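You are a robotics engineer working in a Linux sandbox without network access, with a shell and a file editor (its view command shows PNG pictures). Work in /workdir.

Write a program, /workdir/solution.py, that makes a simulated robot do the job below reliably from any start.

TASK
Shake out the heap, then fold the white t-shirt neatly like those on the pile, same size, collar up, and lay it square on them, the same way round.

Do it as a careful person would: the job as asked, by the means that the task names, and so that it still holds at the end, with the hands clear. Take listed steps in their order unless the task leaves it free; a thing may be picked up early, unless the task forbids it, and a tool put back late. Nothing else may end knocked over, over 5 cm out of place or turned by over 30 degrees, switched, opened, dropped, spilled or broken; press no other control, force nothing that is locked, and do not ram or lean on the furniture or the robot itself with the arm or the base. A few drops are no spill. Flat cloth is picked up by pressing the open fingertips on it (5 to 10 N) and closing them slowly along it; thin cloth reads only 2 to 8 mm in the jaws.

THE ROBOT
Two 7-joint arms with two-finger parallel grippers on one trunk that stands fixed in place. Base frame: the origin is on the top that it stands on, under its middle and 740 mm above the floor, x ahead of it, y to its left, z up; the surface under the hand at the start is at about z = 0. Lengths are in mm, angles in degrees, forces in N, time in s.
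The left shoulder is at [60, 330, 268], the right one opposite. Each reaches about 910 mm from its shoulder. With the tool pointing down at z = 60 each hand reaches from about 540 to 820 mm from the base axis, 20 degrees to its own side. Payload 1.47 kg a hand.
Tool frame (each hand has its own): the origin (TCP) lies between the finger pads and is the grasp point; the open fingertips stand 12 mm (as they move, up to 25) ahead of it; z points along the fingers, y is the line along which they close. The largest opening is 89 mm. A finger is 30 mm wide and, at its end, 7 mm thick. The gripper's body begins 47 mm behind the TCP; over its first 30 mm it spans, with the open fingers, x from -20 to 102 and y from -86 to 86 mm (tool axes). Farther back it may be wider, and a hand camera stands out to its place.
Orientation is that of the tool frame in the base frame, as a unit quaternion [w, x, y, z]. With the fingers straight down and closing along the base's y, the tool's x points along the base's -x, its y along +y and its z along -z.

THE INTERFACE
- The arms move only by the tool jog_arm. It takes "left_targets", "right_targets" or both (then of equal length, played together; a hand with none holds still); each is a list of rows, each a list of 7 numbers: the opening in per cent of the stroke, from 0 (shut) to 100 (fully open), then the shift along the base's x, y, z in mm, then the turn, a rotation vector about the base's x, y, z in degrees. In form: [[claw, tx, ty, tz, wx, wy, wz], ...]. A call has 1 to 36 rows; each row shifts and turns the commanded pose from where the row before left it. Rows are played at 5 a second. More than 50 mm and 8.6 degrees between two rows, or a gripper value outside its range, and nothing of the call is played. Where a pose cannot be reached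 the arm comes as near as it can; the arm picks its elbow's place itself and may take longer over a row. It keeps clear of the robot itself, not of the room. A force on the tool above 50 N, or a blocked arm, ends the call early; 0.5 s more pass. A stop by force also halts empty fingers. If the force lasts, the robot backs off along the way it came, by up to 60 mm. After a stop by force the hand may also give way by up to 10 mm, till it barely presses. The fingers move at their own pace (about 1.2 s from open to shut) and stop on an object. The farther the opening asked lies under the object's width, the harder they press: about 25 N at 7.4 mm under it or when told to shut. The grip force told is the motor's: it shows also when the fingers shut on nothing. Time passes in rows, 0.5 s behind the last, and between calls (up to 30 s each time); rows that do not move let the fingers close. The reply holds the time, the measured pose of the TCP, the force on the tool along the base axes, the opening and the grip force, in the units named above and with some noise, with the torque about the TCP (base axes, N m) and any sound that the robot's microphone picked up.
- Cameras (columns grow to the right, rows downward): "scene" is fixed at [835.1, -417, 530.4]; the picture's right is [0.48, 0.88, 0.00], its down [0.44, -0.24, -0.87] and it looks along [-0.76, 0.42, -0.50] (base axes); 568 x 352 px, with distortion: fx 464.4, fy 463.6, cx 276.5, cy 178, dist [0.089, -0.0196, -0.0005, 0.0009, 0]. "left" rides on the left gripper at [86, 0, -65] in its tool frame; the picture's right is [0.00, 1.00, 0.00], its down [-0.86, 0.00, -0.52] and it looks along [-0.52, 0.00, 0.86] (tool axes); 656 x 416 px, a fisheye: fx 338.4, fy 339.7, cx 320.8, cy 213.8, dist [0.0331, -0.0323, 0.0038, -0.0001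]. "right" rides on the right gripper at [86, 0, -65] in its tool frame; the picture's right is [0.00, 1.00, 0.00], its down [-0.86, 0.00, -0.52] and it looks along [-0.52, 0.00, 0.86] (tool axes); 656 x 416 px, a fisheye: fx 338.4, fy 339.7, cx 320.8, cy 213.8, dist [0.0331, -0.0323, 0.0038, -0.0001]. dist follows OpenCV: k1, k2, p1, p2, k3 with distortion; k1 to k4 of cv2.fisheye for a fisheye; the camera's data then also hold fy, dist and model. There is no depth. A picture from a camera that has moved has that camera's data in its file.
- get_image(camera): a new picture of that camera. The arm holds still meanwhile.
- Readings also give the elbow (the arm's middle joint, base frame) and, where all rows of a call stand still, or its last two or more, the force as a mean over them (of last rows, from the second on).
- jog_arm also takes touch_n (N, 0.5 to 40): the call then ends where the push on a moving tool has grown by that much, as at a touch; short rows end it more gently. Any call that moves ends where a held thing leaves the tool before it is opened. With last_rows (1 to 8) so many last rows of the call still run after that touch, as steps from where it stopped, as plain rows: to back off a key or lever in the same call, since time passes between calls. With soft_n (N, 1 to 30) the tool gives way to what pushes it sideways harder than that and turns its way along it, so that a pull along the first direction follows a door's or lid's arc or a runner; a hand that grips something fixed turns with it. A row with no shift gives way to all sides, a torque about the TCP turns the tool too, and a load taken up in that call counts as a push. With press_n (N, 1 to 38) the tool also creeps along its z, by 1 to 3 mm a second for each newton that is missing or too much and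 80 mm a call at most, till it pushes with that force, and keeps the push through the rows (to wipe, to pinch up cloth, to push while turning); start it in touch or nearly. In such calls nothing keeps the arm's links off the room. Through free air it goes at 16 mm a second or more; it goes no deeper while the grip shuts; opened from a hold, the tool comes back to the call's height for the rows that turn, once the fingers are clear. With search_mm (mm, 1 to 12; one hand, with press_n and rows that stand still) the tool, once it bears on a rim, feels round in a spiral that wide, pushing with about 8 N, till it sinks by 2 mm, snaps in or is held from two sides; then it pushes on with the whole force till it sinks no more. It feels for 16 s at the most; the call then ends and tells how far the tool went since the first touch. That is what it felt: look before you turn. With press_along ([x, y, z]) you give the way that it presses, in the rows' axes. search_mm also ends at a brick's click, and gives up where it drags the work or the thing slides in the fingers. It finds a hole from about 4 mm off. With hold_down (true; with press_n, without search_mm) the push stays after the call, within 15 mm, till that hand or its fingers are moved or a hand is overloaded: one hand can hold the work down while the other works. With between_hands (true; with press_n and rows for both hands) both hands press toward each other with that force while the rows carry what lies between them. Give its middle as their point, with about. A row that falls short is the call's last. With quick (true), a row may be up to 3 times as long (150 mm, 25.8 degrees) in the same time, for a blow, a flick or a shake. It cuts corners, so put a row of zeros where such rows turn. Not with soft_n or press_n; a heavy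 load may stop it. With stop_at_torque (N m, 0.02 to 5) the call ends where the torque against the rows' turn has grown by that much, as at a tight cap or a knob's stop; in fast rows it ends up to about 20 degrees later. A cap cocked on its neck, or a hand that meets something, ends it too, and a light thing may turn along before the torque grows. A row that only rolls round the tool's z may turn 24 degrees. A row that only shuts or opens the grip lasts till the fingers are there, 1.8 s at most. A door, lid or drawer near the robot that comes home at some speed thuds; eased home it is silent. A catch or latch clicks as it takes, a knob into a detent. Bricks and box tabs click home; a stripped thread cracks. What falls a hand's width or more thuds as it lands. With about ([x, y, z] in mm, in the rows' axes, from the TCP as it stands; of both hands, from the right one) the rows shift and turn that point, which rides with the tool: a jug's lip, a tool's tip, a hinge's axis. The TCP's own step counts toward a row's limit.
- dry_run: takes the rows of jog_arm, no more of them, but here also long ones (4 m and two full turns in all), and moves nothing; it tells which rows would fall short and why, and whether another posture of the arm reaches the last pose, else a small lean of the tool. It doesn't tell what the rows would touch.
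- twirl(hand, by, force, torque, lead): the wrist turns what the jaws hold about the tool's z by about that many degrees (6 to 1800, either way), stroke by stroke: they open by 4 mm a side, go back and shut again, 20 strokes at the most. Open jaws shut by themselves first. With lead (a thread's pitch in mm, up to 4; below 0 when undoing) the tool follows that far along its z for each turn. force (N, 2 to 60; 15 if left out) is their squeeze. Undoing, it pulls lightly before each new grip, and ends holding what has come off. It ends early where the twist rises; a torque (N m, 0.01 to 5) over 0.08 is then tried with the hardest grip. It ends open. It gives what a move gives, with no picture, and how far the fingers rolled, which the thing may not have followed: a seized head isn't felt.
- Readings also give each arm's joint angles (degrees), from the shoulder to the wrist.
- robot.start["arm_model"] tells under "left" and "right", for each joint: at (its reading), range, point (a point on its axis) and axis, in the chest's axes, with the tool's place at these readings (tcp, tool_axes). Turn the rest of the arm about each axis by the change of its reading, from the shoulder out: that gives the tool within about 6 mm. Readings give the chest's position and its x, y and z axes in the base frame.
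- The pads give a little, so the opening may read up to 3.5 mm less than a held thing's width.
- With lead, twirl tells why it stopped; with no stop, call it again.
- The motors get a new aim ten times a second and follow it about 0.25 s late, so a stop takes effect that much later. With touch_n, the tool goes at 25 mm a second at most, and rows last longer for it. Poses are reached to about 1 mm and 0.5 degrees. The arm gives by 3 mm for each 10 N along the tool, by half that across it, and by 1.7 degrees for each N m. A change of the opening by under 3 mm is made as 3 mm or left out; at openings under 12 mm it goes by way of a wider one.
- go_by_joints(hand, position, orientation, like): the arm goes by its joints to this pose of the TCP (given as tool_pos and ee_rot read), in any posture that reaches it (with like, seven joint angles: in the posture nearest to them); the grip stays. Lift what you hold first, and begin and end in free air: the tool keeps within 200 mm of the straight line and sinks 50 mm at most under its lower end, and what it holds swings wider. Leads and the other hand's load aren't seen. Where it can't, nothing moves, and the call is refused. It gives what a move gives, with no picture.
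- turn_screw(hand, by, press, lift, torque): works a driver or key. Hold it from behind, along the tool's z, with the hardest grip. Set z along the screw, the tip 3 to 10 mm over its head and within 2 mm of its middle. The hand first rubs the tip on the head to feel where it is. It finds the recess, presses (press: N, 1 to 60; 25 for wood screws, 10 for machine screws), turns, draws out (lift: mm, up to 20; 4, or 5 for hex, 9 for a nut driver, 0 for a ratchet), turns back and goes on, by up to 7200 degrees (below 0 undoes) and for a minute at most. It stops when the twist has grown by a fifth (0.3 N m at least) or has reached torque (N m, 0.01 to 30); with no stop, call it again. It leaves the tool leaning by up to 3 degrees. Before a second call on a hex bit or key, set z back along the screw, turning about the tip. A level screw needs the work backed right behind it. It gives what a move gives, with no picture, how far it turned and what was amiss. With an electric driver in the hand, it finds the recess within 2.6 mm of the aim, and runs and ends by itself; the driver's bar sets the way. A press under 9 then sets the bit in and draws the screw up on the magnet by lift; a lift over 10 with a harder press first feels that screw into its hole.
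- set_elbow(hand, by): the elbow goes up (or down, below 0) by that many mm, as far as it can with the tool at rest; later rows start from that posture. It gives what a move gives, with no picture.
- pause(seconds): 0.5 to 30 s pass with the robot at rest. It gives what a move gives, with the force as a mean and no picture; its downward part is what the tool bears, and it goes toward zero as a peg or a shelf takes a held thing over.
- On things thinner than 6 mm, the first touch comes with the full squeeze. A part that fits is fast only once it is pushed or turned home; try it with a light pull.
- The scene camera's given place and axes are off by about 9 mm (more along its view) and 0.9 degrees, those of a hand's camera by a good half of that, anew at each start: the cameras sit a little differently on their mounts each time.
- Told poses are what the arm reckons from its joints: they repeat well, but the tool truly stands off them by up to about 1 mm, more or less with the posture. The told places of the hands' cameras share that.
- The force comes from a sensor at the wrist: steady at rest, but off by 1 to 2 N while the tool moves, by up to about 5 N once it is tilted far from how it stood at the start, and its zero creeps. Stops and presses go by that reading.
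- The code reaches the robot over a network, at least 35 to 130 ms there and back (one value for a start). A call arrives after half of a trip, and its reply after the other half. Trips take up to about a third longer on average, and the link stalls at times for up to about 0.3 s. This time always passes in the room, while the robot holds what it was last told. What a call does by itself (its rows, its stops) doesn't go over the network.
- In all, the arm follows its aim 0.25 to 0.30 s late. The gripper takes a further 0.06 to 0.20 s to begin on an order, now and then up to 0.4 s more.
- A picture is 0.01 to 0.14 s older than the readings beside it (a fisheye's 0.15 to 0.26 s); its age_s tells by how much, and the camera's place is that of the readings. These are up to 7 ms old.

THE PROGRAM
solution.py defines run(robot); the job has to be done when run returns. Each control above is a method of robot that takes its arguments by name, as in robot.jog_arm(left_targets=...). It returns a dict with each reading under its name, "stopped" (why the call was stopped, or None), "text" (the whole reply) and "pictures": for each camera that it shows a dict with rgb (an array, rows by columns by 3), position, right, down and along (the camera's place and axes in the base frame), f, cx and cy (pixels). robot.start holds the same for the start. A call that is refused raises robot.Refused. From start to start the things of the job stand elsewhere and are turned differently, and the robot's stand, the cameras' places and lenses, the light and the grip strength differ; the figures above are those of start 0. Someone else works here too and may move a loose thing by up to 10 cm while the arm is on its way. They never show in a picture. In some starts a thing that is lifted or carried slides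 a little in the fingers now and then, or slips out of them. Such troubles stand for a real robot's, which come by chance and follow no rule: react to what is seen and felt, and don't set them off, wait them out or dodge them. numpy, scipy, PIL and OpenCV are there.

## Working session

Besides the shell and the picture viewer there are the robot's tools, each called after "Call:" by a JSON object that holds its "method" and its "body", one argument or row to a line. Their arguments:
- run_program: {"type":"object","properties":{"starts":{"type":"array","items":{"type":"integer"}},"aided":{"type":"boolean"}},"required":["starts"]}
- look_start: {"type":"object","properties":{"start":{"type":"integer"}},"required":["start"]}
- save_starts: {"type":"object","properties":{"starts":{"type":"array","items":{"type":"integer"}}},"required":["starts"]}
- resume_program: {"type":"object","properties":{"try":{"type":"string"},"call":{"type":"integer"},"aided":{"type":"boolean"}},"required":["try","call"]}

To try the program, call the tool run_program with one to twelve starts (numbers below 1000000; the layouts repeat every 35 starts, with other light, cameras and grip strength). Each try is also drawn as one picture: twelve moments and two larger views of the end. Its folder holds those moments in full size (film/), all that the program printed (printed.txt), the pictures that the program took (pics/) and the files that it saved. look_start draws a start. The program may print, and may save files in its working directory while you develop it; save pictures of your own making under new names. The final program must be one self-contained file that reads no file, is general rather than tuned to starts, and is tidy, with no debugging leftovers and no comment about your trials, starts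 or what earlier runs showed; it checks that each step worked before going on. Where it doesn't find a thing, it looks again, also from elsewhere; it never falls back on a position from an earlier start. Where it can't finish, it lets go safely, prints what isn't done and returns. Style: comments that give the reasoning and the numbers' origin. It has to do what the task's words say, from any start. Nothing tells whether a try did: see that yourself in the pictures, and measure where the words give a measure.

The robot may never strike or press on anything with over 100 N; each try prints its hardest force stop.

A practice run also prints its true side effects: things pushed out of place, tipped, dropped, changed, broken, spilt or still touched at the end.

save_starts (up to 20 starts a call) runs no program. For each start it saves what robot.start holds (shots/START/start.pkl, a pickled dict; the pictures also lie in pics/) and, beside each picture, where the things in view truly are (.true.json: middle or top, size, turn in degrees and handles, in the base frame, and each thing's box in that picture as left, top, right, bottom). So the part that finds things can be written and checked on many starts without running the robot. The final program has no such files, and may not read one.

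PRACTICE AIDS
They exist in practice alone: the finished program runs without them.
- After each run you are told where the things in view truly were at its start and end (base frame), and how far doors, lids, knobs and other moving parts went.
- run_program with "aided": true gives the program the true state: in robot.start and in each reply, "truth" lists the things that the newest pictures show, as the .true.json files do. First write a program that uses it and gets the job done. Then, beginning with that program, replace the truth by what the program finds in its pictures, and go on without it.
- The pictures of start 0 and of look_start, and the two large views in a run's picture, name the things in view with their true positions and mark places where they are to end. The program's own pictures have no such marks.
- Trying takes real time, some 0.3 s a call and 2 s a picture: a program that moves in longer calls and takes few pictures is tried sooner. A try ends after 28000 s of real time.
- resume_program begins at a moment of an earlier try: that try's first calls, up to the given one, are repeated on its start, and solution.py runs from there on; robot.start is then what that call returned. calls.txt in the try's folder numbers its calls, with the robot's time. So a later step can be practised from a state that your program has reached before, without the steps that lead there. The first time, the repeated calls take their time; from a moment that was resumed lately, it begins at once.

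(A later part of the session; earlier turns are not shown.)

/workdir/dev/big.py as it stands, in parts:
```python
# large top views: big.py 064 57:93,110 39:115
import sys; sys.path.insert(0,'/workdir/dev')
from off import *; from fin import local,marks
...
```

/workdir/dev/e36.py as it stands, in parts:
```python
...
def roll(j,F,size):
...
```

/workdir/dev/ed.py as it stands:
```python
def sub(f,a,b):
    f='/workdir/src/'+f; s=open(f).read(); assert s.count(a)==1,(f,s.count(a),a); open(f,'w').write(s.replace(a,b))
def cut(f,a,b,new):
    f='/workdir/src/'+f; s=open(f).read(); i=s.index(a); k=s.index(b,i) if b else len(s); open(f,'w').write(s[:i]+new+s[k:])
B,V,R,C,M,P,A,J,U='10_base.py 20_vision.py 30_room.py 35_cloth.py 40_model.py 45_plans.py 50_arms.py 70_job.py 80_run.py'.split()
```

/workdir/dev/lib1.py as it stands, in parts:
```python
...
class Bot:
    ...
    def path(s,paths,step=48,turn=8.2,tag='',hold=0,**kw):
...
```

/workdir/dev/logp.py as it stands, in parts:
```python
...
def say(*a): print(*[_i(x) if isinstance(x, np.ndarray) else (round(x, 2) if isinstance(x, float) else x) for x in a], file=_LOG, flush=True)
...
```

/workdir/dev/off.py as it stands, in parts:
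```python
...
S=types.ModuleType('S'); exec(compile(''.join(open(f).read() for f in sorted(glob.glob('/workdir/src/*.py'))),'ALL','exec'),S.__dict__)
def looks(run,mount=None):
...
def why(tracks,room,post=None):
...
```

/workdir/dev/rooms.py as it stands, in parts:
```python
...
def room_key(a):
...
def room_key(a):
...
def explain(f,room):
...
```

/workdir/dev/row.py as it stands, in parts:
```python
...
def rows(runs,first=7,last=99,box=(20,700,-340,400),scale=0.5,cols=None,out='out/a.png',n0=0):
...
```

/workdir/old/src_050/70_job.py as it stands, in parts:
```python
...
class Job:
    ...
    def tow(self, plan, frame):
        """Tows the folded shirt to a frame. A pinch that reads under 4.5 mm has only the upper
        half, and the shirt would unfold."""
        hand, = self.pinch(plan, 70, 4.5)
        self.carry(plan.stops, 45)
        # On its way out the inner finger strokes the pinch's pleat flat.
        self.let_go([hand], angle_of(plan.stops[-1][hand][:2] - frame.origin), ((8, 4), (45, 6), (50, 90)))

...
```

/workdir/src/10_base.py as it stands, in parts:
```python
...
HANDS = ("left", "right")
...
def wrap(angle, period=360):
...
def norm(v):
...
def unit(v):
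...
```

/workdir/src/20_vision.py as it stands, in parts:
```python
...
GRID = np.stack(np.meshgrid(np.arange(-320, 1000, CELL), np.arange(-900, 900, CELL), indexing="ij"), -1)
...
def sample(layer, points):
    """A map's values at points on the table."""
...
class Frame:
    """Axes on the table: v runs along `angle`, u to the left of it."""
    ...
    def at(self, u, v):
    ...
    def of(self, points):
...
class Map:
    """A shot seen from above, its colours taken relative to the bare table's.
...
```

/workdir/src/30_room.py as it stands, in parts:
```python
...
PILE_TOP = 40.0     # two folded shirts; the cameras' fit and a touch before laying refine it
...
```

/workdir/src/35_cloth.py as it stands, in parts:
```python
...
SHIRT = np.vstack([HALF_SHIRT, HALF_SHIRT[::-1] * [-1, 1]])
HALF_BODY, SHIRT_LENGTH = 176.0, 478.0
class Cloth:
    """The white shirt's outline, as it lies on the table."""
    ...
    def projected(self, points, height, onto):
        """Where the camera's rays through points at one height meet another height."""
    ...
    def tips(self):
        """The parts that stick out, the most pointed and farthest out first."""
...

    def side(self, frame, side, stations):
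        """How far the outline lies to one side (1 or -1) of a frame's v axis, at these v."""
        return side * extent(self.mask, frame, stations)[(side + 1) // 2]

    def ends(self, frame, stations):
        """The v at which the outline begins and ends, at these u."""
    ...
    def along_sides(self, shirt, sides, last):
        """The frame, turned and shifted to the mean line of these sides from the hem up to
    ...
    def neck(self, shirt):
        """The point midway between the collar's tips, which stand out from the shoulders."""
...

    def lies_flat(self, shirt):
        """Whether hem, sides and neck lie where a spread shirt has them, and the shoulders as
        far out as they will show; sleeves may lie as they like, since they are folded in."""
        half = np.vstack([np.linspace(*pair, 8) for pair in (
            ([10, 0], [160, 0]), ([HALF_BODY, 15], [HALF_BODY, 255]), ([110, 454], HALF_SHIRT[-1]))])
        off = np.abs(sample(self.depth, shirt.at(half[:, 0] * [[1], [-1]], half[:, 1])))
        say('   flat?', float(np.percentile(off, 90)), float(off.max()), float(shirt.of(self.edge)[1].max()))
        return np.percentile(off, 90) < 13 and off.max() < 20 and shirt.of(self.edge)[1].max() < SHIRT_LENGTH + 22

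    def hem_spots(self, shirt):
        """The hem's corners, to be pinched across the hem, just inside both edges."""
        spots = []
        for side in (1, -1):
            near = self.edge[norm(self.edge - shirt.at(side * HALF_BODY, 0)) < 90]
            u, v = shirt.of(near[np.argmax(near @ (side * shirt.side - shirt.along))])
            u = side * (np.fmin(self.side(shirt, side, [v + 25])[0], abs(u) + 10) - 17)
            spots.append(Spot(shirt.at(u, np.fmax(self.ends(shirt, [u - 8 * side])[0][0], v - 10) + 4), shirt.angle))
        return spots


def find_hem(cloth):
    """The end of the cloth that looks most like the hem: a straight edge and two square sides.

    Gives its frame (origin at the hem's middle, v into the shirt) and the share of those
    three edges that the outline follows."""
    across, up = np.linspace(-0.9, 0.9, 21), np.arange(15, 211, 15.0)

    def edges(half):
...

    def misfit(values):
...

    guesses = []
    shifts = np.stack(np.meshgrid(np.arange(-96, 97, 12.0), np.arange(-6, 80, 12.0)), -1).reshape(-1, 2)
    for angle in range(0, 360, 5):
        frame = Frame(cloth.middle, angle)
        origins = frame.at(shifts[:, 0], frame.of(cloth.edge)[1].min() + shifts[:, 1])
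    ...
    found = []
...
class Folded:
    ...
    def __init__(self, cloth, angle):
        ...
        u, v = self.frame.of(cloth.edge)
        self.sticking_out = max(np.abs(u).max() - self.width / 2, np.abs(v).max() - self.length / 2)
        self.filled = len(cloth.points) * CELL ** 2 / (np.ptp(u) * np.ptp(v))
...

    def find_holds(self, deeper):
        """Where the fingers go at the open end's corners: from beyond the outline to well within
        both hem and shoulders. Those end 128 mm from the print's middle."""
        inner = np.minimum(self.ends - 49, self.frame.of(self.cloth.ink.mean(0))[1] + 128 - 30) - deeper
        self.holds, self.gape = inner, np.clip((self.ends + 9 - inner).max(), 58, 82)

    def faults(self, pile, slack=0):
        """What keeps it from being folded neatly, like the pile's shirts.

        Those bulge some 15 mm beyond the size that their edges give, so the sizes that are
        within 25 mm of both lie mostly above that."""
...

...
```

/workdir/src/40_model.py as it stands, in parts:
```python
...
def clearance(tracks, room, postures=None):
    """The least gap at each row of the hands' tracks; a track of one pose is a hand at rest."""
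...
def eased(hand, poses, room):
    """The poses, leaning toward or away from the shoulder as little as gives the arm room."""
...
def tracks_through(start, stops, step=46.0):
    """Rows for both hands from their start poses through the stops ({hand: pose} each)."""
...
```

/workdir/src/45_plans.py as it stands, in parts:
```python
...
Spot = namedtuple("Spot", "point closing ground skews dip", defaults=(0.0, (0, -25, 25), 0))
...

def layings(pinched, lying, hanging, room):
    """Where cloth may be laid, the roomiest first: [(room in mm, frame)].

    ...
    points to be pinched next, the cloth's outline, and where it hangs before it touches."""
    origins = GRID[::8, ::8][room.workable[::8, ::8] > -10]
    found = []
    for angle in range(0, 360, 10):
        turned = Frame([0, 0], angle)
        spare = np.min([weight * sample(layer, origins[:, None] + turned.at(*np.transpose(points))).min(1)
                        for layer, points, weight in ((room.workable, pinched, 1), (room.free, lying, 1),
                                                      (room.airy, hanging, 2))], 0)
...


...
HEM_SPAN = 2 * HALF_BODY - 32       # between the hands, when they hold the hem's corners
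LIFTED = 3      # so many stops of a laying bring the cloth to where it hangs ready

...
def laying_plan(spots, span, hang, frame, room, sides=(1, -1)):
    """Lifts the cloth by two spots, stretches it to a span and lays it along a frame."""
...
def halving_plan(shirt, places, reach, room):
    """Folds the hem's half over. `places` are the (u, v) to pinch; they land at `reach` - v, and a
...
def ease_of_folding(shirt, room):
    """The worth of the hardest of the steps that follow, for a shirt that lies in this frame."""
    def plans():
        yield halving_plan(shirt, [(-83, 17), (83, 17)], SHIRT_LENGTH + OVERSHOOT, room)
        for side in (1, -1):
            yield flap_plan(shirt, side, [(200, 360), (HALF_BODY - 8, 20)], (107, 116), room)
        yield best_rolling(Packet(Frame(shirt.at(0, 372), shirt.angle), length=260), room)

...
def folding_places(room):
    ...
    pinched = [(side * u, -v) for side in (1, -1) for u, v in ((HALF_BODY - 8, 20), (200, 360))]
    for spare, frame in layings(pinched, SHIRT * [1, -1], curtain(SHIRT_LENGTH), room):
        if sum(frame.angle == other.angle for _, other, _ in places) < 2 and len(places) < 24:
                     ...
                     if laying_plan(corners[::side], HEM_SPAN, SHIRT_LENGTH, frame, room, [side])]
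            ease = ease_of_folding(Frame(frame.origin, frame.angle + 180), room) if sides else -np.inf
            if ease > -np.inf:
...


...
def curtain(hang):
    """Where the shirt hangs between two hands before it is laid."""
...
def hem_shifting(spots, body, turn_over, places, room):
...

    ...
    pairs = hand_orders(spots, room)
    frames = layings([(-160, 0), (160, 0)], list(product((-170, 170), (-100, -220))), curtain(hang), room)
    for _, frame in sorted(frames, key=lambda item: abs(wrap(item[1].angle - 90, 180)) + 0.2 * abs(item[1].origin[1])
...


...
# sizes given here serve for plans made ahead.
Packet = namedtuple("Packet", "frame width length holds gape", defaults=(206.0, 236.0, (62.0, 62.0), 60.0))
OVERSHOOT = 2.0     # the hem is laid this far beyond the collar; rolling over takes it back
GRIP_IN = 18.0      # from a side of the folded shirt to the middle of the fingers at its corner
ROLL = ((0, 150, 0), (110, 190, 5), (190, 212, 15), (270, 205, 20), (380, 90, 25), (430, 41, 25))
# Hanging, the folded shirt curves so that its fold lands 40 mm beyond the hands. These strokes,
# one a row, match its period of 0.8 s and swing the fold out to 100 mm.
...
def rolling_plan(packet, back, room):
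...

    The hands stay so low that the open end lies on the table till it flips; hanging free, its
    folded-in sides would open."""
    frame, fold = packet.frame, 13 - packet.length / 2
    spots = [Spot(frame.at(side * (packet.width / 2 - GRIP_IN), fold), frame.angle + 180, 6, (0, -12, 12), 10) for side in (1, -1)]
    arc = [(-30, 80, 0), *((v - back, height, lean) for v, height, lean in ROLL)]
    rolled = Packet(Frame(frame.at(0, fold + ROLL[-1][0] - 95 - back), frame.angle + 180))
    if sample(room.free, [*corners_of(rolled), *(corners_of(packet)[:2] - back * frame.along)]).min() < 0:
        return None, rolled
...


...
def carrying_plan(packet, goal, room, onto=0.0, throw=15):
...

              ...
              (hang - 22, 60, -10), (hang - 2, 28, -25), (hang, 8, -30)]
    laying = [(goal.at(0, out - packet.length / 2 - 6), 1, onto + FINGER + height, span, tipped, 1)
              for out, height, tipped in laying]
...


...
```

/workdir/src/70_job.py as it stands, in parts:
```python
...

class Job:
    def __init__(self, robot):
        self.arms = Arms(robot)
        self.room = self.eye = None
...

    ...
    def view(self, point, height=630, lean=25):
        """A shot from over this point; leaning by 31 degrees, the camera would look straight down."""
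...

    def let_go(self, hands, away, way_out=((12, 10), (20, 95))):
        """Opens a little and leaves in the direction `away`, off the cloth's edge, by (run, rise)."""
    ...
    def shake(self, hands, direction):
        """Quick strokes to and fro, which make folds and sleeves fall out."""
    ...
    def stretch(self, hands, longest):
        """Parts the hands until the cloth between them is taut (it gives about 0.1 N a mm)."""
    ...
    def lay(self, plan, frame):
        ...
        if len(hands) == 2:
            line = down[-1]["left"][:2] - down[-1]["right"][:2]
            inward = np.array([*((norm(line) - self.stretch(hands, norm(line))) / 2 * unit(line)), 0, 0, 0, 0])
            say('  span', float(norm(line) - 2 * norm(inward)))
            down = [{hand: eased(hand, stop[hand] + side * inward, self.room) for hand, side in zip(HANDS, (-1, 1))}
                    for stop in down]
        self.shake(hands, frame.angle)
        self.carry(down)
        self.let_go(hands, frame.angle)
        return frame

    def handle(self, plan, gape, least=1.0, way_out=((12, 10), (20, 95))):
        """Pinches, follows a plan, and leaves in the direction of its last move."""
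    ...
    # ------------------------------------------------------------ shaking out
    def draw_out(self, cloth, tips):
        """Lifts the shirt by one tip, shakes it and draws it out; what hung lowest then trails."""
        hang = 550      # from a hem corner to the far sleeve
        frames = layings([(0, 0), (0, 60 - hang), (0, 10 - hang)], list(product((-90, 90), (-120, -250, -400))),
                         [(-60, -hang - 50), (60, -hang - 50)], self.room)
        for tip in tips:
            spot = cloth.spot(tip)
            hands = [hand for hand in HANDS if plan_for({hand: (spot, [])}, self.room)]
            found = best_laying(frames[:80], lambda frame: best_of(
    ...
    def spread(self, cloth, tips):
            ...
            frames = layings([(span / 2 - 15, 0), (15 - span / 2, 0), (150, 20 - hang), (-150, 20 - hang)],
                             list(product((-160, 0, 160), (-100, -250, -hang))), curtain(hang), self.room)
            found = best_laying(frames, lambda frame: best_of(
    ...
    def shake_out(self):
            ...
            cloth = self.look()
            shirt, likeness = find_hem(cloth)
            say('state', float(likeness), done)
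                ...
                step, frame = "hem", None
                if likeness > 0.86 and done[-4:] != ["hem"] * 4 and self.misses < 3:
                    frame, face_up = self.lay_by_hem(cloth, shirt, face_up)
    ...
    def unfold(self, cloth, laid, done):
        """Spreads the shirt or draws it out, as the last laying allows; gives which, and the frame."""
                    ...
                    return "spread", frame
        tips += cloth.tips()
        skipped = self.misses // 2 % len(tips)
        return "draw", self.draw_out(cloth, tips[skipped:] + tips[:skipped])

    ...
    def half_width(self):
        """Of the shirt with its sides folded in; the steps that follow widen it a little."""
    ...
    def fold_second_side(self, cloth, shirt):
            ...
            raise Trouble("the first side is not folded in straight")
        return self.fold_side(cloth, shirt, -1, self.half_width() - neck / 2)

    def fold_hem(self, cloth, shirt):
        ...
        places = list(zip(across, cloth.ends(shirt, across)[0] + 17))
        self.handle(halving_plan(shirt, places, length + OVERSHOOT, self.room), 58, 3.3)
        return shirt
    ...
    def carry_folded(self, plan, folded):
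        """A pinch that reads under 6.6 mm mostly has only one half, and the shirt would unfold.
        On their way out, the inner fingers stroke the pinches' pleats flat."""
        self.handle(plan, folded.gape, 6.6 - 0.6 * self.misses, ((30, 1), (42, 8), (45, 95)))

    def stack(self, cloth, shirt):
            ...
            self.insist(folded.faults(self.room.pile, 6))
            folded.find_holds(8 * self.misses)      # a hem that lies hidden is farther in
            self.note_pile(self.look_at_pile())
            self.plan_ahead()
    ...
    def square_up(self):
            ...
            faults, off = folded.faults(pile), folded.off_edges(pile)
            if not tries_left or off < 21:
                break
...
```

View /workdir/out/a.png

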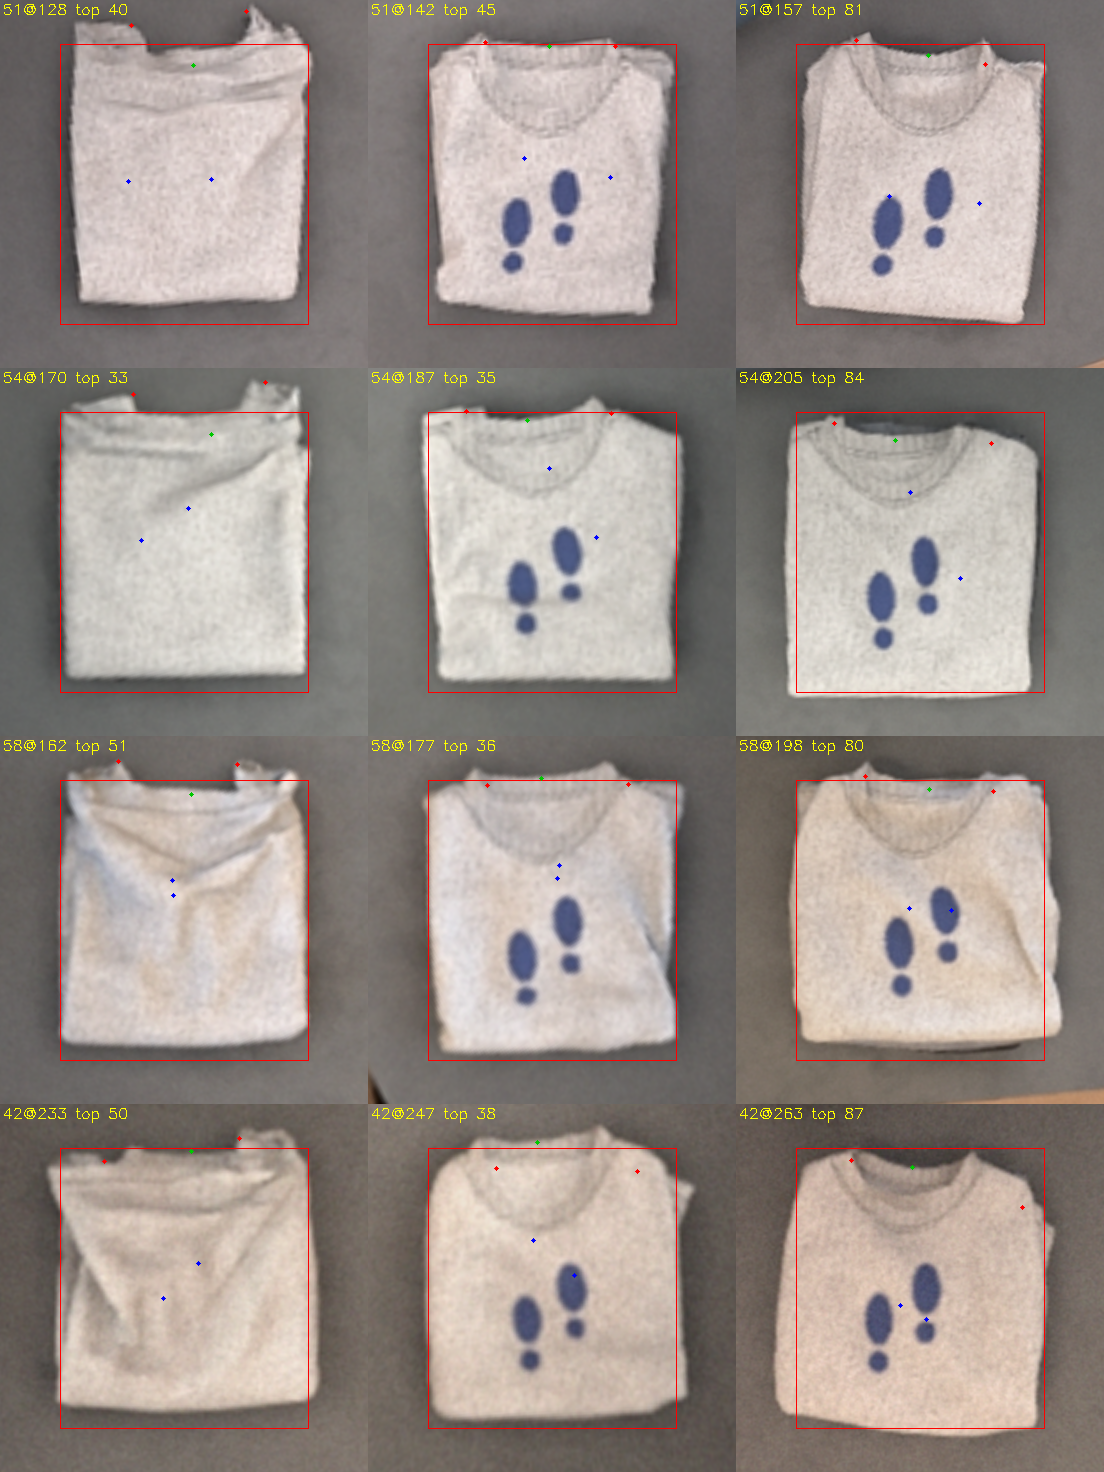

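```bash
cd /workdir; export OMP_NUM_THREADS=1 OPENBLAS_NUM_THREADS=1; cat > dev/t23.py <<'E'
from rooms import *
room=room_key('064:41'); F=S.Frame([272,284],140)
spots=[S.Spot(np.array([537.,183]),40,0,(0,)),S.Spot(np.array([227.,-37]),160,0,(0,))]
p=S.laying_plan(spots,540,370,F,room); print(p.worth); down=p.stops[3:]
poses={'left':np.array([735.,185,425,325,23,-6]),'right':np.array([448.,-158,426,265,0,0])}
line=down[-1]['left'][:2]-down[-1]['right'][:2]; short=(S.norm(line)-441)*S.unit(line)
for part in (.5,.2,.8,0,1):
    st=[{h:S.eased(h,s[h]+[*(sh*short),0,0,0,0],room) for h,sh in zip(S.HANDS,(-part,1-part))} for s in down]
    T=S.tracks_through(poses,st); print(part,why(T,room),[np.round(st[-1][h]) for h in S.HANDS])
    up={h:S.eased(h,[*q[:2],130,*q[3:]],room) for h,q in st[-1].items()}
room=room_key('064:65'); L={l['n']:l for l in looks('/workdir/runs/064_start65')}
S.say=print
c=S.Cloth(S.Map(L[270]['shot'],10,room.table),room); sh,e=c.along_sides(S.Frame([610,140],195),(1,-1),430); print(sh.origin,sh.angle)
ac=e[:,0]+[-17,17]; pl=list(zip(ac,c.ends(sh,ac)[0]+17)); print(pl); print(explain(lambda:S.halving_plan(sh,pl,490,room),room))
print(S.ease_of_folding(sh,room))
E
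cd dev; python3 t23.py; grep -n "lay to" ../runs/064_start65/log.txt | tail -2
```

```text
-15.64290888167051
0.5 ['-24 l:pile:fin-@19/20'] [array([414., 453.,  31., 325., -44., -18.]), array([130., 115.,  31., 265.,  -1.,  -6.])]
0.2 ['-2 l:pile:fin-@18/21'] [array([433., 476.,  31., 325., -50., -21.]), array([149., 138.,  31., 265.,  -1.,  -6.])]
0.8 ['-24 l:pile:fin+@16/19', '5 l:limit@1/19[716, 160, 430, 325, 24, -3]'] [array([395., 430.,  31., 325., -44., -18.]), array([111.,  92.,  31., 265.,  -1., -12.])]
0 [] [array([446., 491.,  31., 325., -44., -18.]), array([162., 153.,  31., 265.,  -1.,  -6.])]
1 ['-24 l:pile:fin+@17/20', '1 l:limit@2/20[704, 145, 430, 325, 18, -1]', '3 r:mast:f3@19/20'] [array([382., 415.,  31., 325., -44., -18.]), array([ 98.,  77.,  31., 265.,  -1.,  -6.])]
[619.01921369 160.44555449] 196.19028887902377
[(np.float64(84.0), np.float64(14.0)), (np.float64(-82.0), np.float64(15.0))]
(-19, ['-26 r:limit@4/21[629, 76, 42, 106, -10, -3]', '-23 l:room:b-@4/21', '4 r:room:cam@0/21', '4 pair:cam-b+@20/21'])
-inf
255:lay to [224,-164] 230.0
284:lay to [576,156] 20.0
```

```bash
cd /workdir; export OMP_NUM_THREADS=1; python3 - <<'E'
import sys; sys.path.insert(0,'dev')
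from row import *
rows(['runs/064_start65'],first=5,last=17,box=(20,860,-360,640),scale=0.55,cols=6)
E
```

```text
(no output)
```

View /workdir/out/a.png

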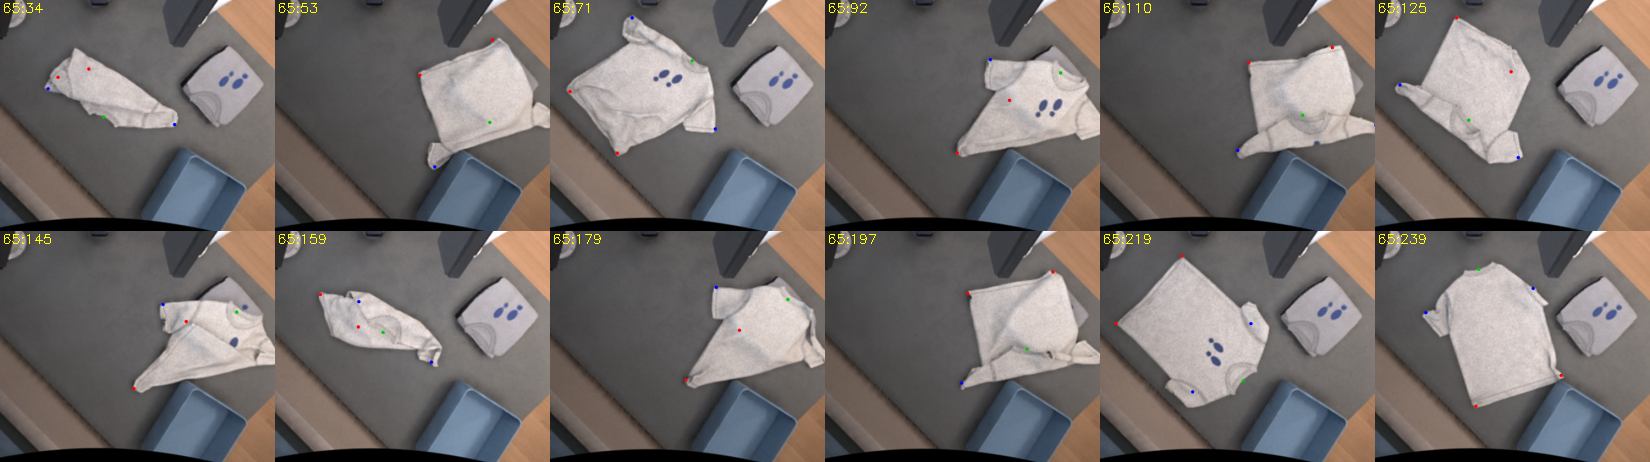

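```bash
cd /workdir; grep " pic " runs/064_start65/log.txt | tail -4; grep "lay to" runs/064_start65/log.txt; cp -r src old/src_064b
cat > /tmp/e1.py <<'E'
import sys; sys.path.insert(0,'/workdir/dev')
from ed import *
# --- denser footprint
sub(P,'''    origins = GRID[::8, ::8][room.workable[::8, ::8] > -10]
    found = []
''','''    origins = GRID[::8, ::8][room.workable[::8, ::8] > -10]
    # Points so close together that no corner of the pile fits between them.
    lying = [*np.concatenate([np.linspace(a, b, int(norm(b - a) / 50) + 1, endpoint=False)
                              for a, b in zip(np.array(lying), np.roll(lying, 1, 0))]), np.mean(lying, 0)]
    found = []
''')
sub(P,'''def layings(pinched''','''def oblong(half_width, near, far):
    return [(half_width, -near), (half_width, -far), (-half_width, -far), (-half_width, -near)]


def layings(pinched''')
sub(P,'list(product((-170, 170), (-100, -220)))','oblong(170, 100, 220)')
sub(J,'list(product((-90, 90), (-120, -250, -400)))','oblong(90, 120, 400)')
sub(J,'''list(product((-160, 0, 160), (-100, -250, -hang))), curtain''','''oblong(160, 30, hang), curtain''')
# --- places: the hem ends beyond the hands
sub(P,'''    for spare, frame in layings(pinched, SHIRT * [1, -1], curtain(SHIRT_LENGTH), room):''',
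'''    for spare, frame in layings(np.add(pinched, [0, HEM_OUT]), SHIRT * [1, -1] + [0, HEM_OUT], curtain(SHIRT_LENGTH), room):''')
sub(P,'ease_of_folding(Frame(frame.origin, frame.angle + 180), room) if sides','ease_of_folding(Frame(frame.at(0, HEM_OUT), frame.angle + 180), room) if sides')
sub(P,'''LIFTED = 3 ''','''HEM_OUT = 18.0  # the hem comes to lie this far beyond where the hands end
LIFTED = 3 ''')
# --- roll
sub(P,'''Packet = namedtuple("Packet", "frame width length holds gape", defaults=(206.0, 236.0, (62.0, 62.0), 60.0))
OVERSHOOT = 2.0 ''','''Packet = namedtuple("Packet", "frame width length reach holds gape", defaults=(206.0, 236.0, 250.0, (62.0, 62.0), 60.0))
OVERSHOOT = 12.0 ''')
sub(P,'''ROLL = ((0, 150, 0), (110, 190, 5), (190, 212, 15), (270, 205, 20), (380, 90, 25), (430, 41, 25))
''','')
sub(P,'''    arc = [(-30, 80, 0), *((v - back, height, lean) for v, height, lean in ROLL)]
    rolled = Packet(Frame(frame.at(0, fold + ROLL[-1][0] - 95 - back), frame.angle + 180))
''','''    high = packet.reach
    arc = [(back - 30, 80, 0), (0, high - 80, 0), (100, high - 30, 5), (170, high - 15, 15), (240, high - 30, 20),
           (high + 120, 90, 25), (high + 170, 41, 25)]
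    arc = [(v - back, height, lean) for v, height, lean in arc]
    rolled = Packet(Frame(frame.at(0, fold + arc[-1][0] - 95), frame.angle + 180))
''')
sub(P,'''    The hands stay so low that the open end lies on the table till it flips; hanging free, its
    folded-in sides would open."""''','''    The open end just brushes the table as it flips. With more of it lying there, that would
    be tucked under; hanging free, the folded-in sides would open."""''')
sub(P,"Frame(shirt.at(0, 372), shirt.angle), length=260)","Frame(shirt.at(0, 360), shirt.angle), length=246, reach=260)")
sub(P,"packet.length / 2 - 6), 1, onto","packet.length / 2 - 3), 1, onto")
sub(C,'''        self.sticking_out =''','''        self.reach = self.length / 2 + v.max()
        self.sticking_out =''')
cut(C,'''    def find_holds''','''    def faults''','''    def find_holds(self, deeper):
        """Where the fingers go at the open end's corners: from beyond the outline to well within
        both shoulders and hem. The shoulders end 128 mm from the print's middle. The hem may lie
        hidden; by way of the fold, it ends 312 mm from there."""
        ink, outer = self.frame.of(self.cloth.ink.mean(0))[1], self.ends + 9
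        middle = np.minimum(np.minimum(outer - 29, (outer + ink + 128 - 30) / 2), 312 - ink - self.length - 14) - deeper
        self.gape = np.clip(2 * (outer - middle).max(), 58, 82)
        self.holds = middle - self.gape / 2

''')
sub(J,"folded.find_holds(8 * self.misses)      # a hem that lies hidden is farther in","folded.find_holds(5 * self.misses)")
sub(J,"            folded.find_holds(8 * self.misses)\n","            folded.find_holds(5 * self.misses)\n")
sub(J,"if not tries_left or off < 21:","if not tries_left or faults or off < 21:")
sub(J,"6.6 - 0.6 * self.misses","6.3 - 0.5 * self.misses")
sub(J,"A pinch that reads under 6.6 mm","A pinch that reads under 6.3 mm")
sub(J,"length + OVERSHOOT, self.room), 58, 3.3)","length + OVERSHOOT, self.room), 58, 2.95)")
sub(J,"self.half_width() - neck / 2)","self.half_width() - neck / 4)")
# --- hem laying
sub(C,"[0][0], v - 10) + 4), shirt.angle))","[0][0], v - 10) + 1), shirt.angle))")
sub(J,"        self.let_go(hands, frame.angle)\n","        self.let_go(hands, frame.angle, STROKING)\n")
sub(J,"6.3 - 0.5 * self.misses, ((30, 1), (42, 8), (45, 95)))","6.3 - 0.5 * self.misses, STROKING)")
sub(J,'''

class Job:''','''# Ways out for opened hands, as (run, rise). On the second, the rear finger strokes the pinch's pleat flat.
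LEAVING, STROKING = ((12, 10), (20, 95)), ((30, 1), (42, 8), (45, 95))


class Job:''')
sub(J,"def let_go(self, hands, away, way_out=((12, 10), (20, 95))):","def let_go(self, hands, away, way_out):")
sub(J,"least=1.0, way_out=((12, 10), (20, 95))):","least=1.0, way_out=LEAVING):")
sub(J,'''        On their way out, the inner fingers stroke the pinches' pleats flat."""''','''"""''')
sub(J,'''and the shirt would unfold.
"""''','''and the shirt would unfold."""''')
cut(C,"    def lies_flat","    def hem_spots",'''    def lies_flat(self, shirt):
        """Whether hem, sides and neck lie where a spread shirt has them, and the shoulders as
        far out as they will show; sleeves may lie as they like, since they are folded in."""
        longer = shirt.of(self.neck(shirt))[1] - SHIRT_LENGTH
        half = np.vstack([np.linspace(*pair, 8) for pair in (
            ([10, 0], [160, 0]), ([HALF_BODY, 15], [HALF_BODY, 255]), ([110, 454 + longer], [55, 478 + longer]))])
        off = np.abs(sample(self.depth, shirt.at(half[:, 0] * [[1], [-1]], half[:, 1])))
        say('   flat?', float(np.percentile(off, 90)), float(off.max()), float(longer))
        return np.percentile(off, 90) < 13 and off.max() < 20 and -10 < longer < 22

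''')
sub(C,"def find_hem(cloth):","def find_hem(cloth, laid):")
sub(C,'''    three edges that the outline follows."""''','''    three edges that the outline follows. After a laying, it lies across that laying's frame."""''')
sub(C,"    for angle in range(0, 360, 5):\n","    for angle in (a for a in range(0, 360, 5) if not laid or abs(wrap(a - laid.angle, 180)) < 36):\n")
sub(J,"find_hem(cloth)","find_hem(cloth, laid)")
sub(J,'done[-4:] != ["hem"] * 4','done[-6:] != ["hem"] * 6')
# --- stretched less than planned
cut(J,"            line = down[-1]","        self.shake(hands",'''            line = down[-1]["left"][:2] - down[-1]["right"][:2]
            short = np.array([*((norm(line) - self.stretch(hands, norm(line))) * unit(line)), 0, 0, 0, 0])
            say('  span', float(norm(line) - norm(short)))
            # The hands share what the cloth is shorter than planned; evenly, if there is room for that.
            ways = [[{hand: eased(hand, stop[hand] + share * short, self.room) for hand, share in zip(HANDS, (-left, 1 - left))}
                     for stop in down] for left in (0.5, 0.25, 0.75, 0, 1)]
            down = max(ways, key=lambda stops: min(0, clearance(tracks_through(self.arms.poses(), stops), self.room).min()))
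''')
# --- off the pile
sub(J,"def draw_out(self, cloth, tips):","def draw_out(self, spots):")
sub(J,'''        for tip in tips:
            spot = cloth.spot(tip)
''','''        for spot in spots:
''')
sub(J,'''        tips += cloth.tips()
        skipped = self.misses // 2 % len(tips)
        return "draw", self.draw_out(cloth, tips[skipped:] + tips[:skipped])''','''        spots = cloth.spots_on_pile() + [cloth.spot(tip) for tip in tips + cloth.tips()]
        skipped = self.misses // 2 % len(spots)
        return "draw", self.draw_out(spots[skipped:] + spots[:skipped])''')
sub(C,"    def side(self, frame",'''    def spots_on_pile(self):
        """Lying on the pile, the shirt is taken from above; fingers at its edge would push the pile."""
        pile = self.room.pile.frame
        return [Spot(point, pile.angle + 90, PILE_TOP + 20, (0, -30, 30, 90)) for point in pile.at([0, 0], [60, 0])
                if sample(self.depth, self.projected(point, PILE_TOP + 20, self.view.height)) > 35]

    def side(self, frame''')
E
python3 /tmp/e1.py; grep -n "self.reach\|\.reach" src/*.py; cat dev/t5.py; cat dev/t21.py
```

```text
239 t=669 pic left own [544,316,32] [656,6,14] [316,-175,2] [227,214,3] neck [158,17,2] top 32.0
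240 t=669 pic left own [544,316,32] [656,6,14] [316,-175,2] [227,214,3] neck [158,17,2] top 32.0
255 t=704 pic left own [560,303,35] [632,103,18] [251,85,25] [233,213,4] neck [165,16,2] top 35.0
270 t=734 pic left own [601,185,19] [634,105,20] [257,84,22] [258,115,27] neck [161,22,2] top 38.0
lay to [448,268] 70.0
lay to [528,428] 20.0
lay to [224,-164] 230.0
lay to [528,396] 10.0
lay to [528,396] 10.0
lay to [224,-164] 230.0
lay to [528,396] 10.0
lay to [464,220] 70.0
lay to [528,396] 10.0
lay to [528,396] 10.0
lay to [224,-164] 230.0
lay to [576,156] 20.0
src/35_cloth.py:169:        self.reach = self.length / 2 + v.max()
src/45_plans.py:382:    high = packet.reach
# whole job offline with an idealised shirt: tests the planners
import sys,time,traceback; sys.path.insert(0,'dev')
from fake import *
from rooms import room_key as room_of
verbose='-v' in sys.argv
if not verbose: S.say=lambda *a:0
class FC(S.Cloth):
    def __init__(s,poly,room,ink):
        s.room=room; s.mask=S.painted(poly); s.points,s.edge=S.GRID[s.mask],S.outline(s.mask); s.middle=s.points.mean(0); s.depth=S.depth_in(s.mask); s.ink=np.zeros((300*ink,2)); s.whole=True
        s.view=types.SimpleNamespace(height=6,shot=types.SimpleNamespace(place=np.array([380,0,720.])))
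def sym(h): h=np.array(h,float); return np.vstack([h,h[::-1]*[-1,1]])
def trial(s,seed):
    rng=np.random.default_rng(seed); r=Fake((glob.glob(f'runs/015_start{s}')+glob.glob(f'runs/03[67]_start{s}'))[0]); j=S.Job(r); j.room=j.arms.room=r.room=ROOM; pass
    j.eye=min(S.HANDS,key=lambda h:S.norm(ROOM.pile.frame.origin-S.SHOULDER[h][:2])); st={}; log=[]; ROOM.shunned=[]
    c=np.array(r.L[0]['truth']['white']['centre'][:2]); a=np.arange(0,360,40)+rng.uniform(0,40); st['poly']=c+S.way(a)*rng.uniform(70,115,len(a))[:,None]; st['k']=0; st['face']=rng.random()<.5
    j.note_pile=lambda *a:0; j.square_up=lambda:(j.look_at_pile(),[])[1]; j.shot=lambda h:0
    def look(height=6): j.view([300,0]); return FC(st['poly'],ROOM,st['face'] and st['k']>=3 or st.get('f',0)>2)
    j.look=look; lay=j.lay; to=j.handle
    def lay2(plan,F,opening=50):
        lay(plan,F); hang=plan.stops[2]['left' if 'left' in plan.start else 'right'][2]-60; G=S.Frame(F.origin+rng.normal(0,6,2),F.angle+180+rng.normal(0,2)); m=rng.choice([-1,1])
        if len(plan.start)==1: P=np.array([[0,-10],[60,120],[70,400],[0,520],[-80,350],[-60,100]]); st['k']=1; log.append('D')
        elif hang==370 and st['k']==1: P=np.array([[270,-5],[m*90+30,300],[m*90-30,300],[-270,-5]]); st['k']=2; log.append('X')
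        elif hang==370: P=sym([[240,0],[230,40],[176,70],[170,340]]); st['k']=3; log.append('S'); st['body']=F.angle
        else:
            pair=[S.Spot(plan.start[h][:2],0) for h in S.HANDS]; side=np.sign(F.of(plan.stops[-1]['left'][:2])[0]); st['face']^=bool(side!=S.same_face_side(pair,st['body'])); st['body']=G.angle
            SH=S.SHIRT.copy(); SH[[2,3,8,9],0]*=np.repeat(rng.uniform(.85,1.13,2),2); st['SH']=SH; P=SH if hang>400 else sym([[176,0],[176,260],[150,330]]); log.append(f"{'H' if hang>400 else 'h'}{F.angle:.0f}"); st['G']=G; st['f']=0
        st['poly']=G.at(*P.T); return F
    PK=sym([[103,-120],[103,112],[55,122],[40,120]]); N=lambda F,d=8,a=3:S.Frame(F.origin+rng.normal(0,d,2),F.angle+rng.normal(0,a))
    def to2(plan,opening,*a):
        to(plan,opening,*a); st['f']+=1; k=st['f']; log.append(('fffRCCCCCC'[k-1])+'%d'%plan.worth+'s'*bool(plan.swing)); P=st['SH'].copy(); P[:,0]=np.clip(P[:,0],-100 if k>1 else -300,100)
        st['poly']=st['G'].at(*P.T); st['ink']=None
        if k>2:
            end,prev=(np.mean([p[:2] for p in plan.stops[i].values()],0) for i in (-1,-3)); d=S.angle_of(end-prev)
            F=N(S.Frame(st['G'].at(0,365),st['G'].angle) if k==3 else S.Frame(end-95*S.way(d),d+180) if k==4 else S.Frame(end-60*S.way(d),d))
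            st['poly']=F.at(*PK.T); st['ink']=F.at(0,-55) if k>3 else None
    def look2(height=6):
        c=look(height); c.ink=np.zeros((0,2)) if st.get('f',0) else c.ink
        if st.get('ink') is not None: c.ink=np.tile(st['ink'],(300,1))
        return c
    j.look=look2; j.arms.force=lambda h:np.array([0,0,7.])
    j.lay=lay2; j.handle=to2; t=time.time()
    try: j.attempt(); log.append('OK')
    except (S.Trouble,S.GiveUp) as e: log.append(repr(e)+'@'+'<'.join([f.name for f in traceback.extract_tb(e.__traceback__)][::-1][:5]))
    print(s,seed,' '.join(log),f'| sim {r.t:.0f} cpu {time.time()-t:.0f} seats {r.seats} trips {r.trips} worst {r.worst:.0f}',flush=True)
PL={}
for a in sys.argv[1:]:
    if a=='-v': continue
    s,*seeds=map(int,a.split(':')); ROOM=room_of(s)
    for seed in seeds or (0,1): trial(s,seed)
import sys,time; sys.path.insert(0,'/workdir/dev')
from rooms import *
ims=[]
for a in sys.argv[1:]:
    room=room_key(a); t=time.time(); room.stations=S.stations(room); room.landings=S.landings(room); t1=time.time()
    P=S.folding_places(room) if room.landings else []
    print(a,room.pile.frame.origin.round(),round(room.pile.frame.angle),[(round(float(S.angle_of(o))),round(d)) for o,d in room.walls],'land',[(round(c),l) for c,f,l in room.landings],'places',[(round(w),f.origin.round().astype(int).tolist(),round(f.angle),s) for w,f,s in P[:5]],len(P),'cpu',round(t1-t),round(time.time()-t1),flush=True)
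    im=room_map(room)
    for w,f,s in P[:3][::-1]: poly(im,f.at(*(S.SHIRT*[1,-1]).T),(0,255,255) if f is P[0][1] else (255,0,255))
    ims.append(fin_map(im,a))
sheet(ims,3,'/workdir/out/a.png')
```

```bash
cd /workdir; export OMP_NUM_THREADS=1 OPENBLAS_NUM_THREADS=1; python3 - <<'E'
import sys; sys.path.insert(0,'/workdir/dev')
from ed import *
sub(P,"[(-83, 17), (83, 17)], SHIRT_LENGTH + OVERSHOOT","[(-83, 7), (83, 7)], SHIRT_LENGTH + OVERSHOOT")
E
cat > dev/t24.py <<'E'
import sys; sys.path.insert(0,'/workdir/dev')
from rooms import *
for a in sys.argv[1:]:
    room=room_key(a); hang=370
    for span in (540,480,420):
        fr=S.layings([(span/2-15,0),(15-span/2,0),(150,20-hang),(-150,20-hang)],S.oblong(160,30,hang),S.curtain(hang),room)
        print(a,span,len(fr),[(round(s),f.origin.astype(int).tolist(),int(f.angle)) for s,f in fr[:7]])
E
(python3 dev/t21.py 064:65 064:63 064:41 064:57 > out/t21a.txt &) ; python3 dev/t24.py 064:65 064:63 064:41 27 064:57 064:39 064:58 064:66; sleep 100; cat out/t21a.txt
```

```text
064:65 540 132 [(14, [336, 268], 130), (13, [464, 188], 60), (12, [304, 220], 130), (11, [528, -68], 310), (10, [208, -68], 210), (10, [496, -100], 310), (10, [464, -132], 310)]
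064:65 480 170 [(26, [448, 188], 60), (25, [208, -52], 210), (22, [240, -52], 220), (22, [432, 156], 60), (21, [304, 204], 130), (20, [272, -20], 220), (20, [192, -84], 210)]
064:65 420 215 [(38, [208, -36], 210), (32, [256, -52], 220), (29, [240, -20], 210), (29, [432, 172], 60), (29, [288, 220], 120), (28, [192, -68], 210), (24, [272, 204], 110)]
064:63 540 142 [(13, [208, -68], 210), (12, [464, 188], 60), (10, [464, -132], 310), (8, [496, -36], 330), (8, [496, -100], 310), (6, [480, -100], 320), (4, [192, 92], 170)]
064:63 480 179 [(25, [208, -52], 210), (24, [448, 172], 60), (20, [288, 220], 120), (20, [192, -84], 210), (19, [240, -36], 210), (17, [288, 220], 110), (15, [160, 76], 160)]
064:63 420 215 [(35, [208, -36], 210), (34, [240, -20], 210), (31, [256, -68], 220), (29, [288, -36], 220), (29, [432, 172], 60), (28, [192, -68], 210), (25, [272, 204], 110)]
064:41 540 129 [(11, [208, -68], 210), (7, [496, -36], 330), (6, [464, -132], 310), (6, [480, -116], 320), (5, [320, 236], 140), (5, [448, 172], 60), (3, [496, -100], 310)]
064:41 480 173 [(25, [208, -52], 210), (22, [432, 156], 60), (20, [192, -84], 210), (19, [240, -36], 210), (19, [288, 220], 120), (17, [288, 220], 110), (13, [432, 188], 60)]
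064:41 420 213 [(33, [208, -52], 210), (29, [256, -68], 220), (27, [240, -20], 210), (26, [288, -36], 220), (24, [272, 204], 110), (22, [416, 156], 60), (22, [400, 124], 60)]
27 540 148 [(23, [464, -116], 310), (22, [496, -84], 320), (21, [496, -84], 310), (18, [464, 204], 60), (13, [208, -68], 210), (13, [432, -100], 300), (13, [160, 92], 160)]
27 480 202 [(30, [448, 188], 60), (27, [240, -36], 220), (25, [208, -52], 210), (25, [464, -116], 310), (25, [272, -20], 220), (24, [176, 108], 160), (23, [432, 156], 60)]
27 420 216 [(44, [256, -52], 220), (38, [208, -36], 210), (37, [272, -20], 220), (37, [272, 220], 120), (34, [240, -20], 210), (29, [432, 172], 60), (29, [224, -52], 220)]
064:57 540 102 [(36, [512, -4], 0), (29, [480, 44], 10), (27, [528, 28], 0), (14, [496, 76], 10), (13, [496, 12], 10), (12, [544, 60], 0), (10, [544, -4], 0)]
064:57 480 139 [(38, [512, -4], 0), (29, [480, 44], 10), (27, [528, 28], 0), (22, [304, 92], 260), (22, [304, -180], 260), (22, [304, -148], 260), (19, [304, 60], 260)]
064:57 420 177 [(40, [304, 92], 260), (38, [512, -4], 0), (32, [320, 60], 260), (30, [320, -180], 260), (30, [320, -132], 260), (29, [480, 44], 10), (27, [528, 28], 0)]
064:39 540 120 [(38, [512, -4], 0), (32, [480, -52], 350), (29, [480, 44], 10), (27, [528, 28], 0), (24, [480, -4], 0), (21, [528, -36], 0), (19, [496, -20], 350)]
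064:39 480 159 [(38, [512, -4], 0), (32, [480, -52], 350), (29, [480, 44], 10), (27, [528, 28], 0), (24, [480, -4], 0), (22, [304, 156], 100), (22, [304, -68], 100)]
064:39 420 190 [(38, [512, -4], 0), (35, [304, -164], 260), (34, [304, 172], 100), (32, [480, -52], 350), (30, [320, -132], 260), (29, [480, 44], 10), (28, [320, 140], 100)]
064:58 540 216 [(77, [576, -4], 0), (64, [544, 44], 10), (63, [544, -36], 350), (62, [592, -36], 0), (62, [592, 28], 0), (57, [208, 124], 160), (57, [512, -84], 340)]
064:58 480 216 [(77, [576, -4], 0), (66, [368, 140], 100), (64, [368, -148], 260), (64, [544, 44], 10), (63, [544, -36], 350), (63, [512, 92], 20), (62, [592, -36], 0)]
064:58 420 216 [(80, [368, -148], 260), (77, [368, 140], 100), (77, [576, -4], 0), (69, [368, -116], 260), (66, [368, 108], 100), (65, [320, -180], 250), (64, [544, 44], 10)]
064:66 540 216 [(64, [544, 44], 10), (62, [592, 28], 0), (57, [208, 124], 160), (57, [512, 92], 20), (55, [560, 12], 0), (53, [592, 60], 0), (52, [560, -4], 350)]
064:66 480 216 [(71, [576, 12], 0), (68, [368, 140], 100), (64, [368, -148], 260), (64, [544, 44], 10), (63, [512, 92], 20), (62, [592, 44], 0), (61, [560, -20], 350)]
064:66 420 216 [(80, [368, -148], 260), (77, [368, 140], 100), (77, [576, -4], 0), (69, [368, -116], 260), (68, [384, -36], 260), (68, [384, -68], 260), (66, [368, 108], 100)]
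064:65 [334. 434.] -45 [(-45, 522), (180, 320)] land [(4, 38), (0, 15), (9, 15)] places [(-16, [240, -164], 240, [-1]), (-21, [240, -148], 230, [-1]), (-26, [224, -180], 230, [-1]), (-32, [560, 140], 20, [1]), (-34, [272, -148], 240, [-1])] 13 cpu 1 47
064:63 [340. 420.] -51 [(-45, 525), (180, 320)] land [(0, 15), (4, 38), (9, 15)] places [(-13, [576, 156], 20, [1]), (-24, [240, -148], 230, [-1]), (-26, [224, -180], 230, [-1]), (-27, [256, -164], 240, [-1]), (-35, [288, -148], 240, [-1])] 9 cpu 0 38
```

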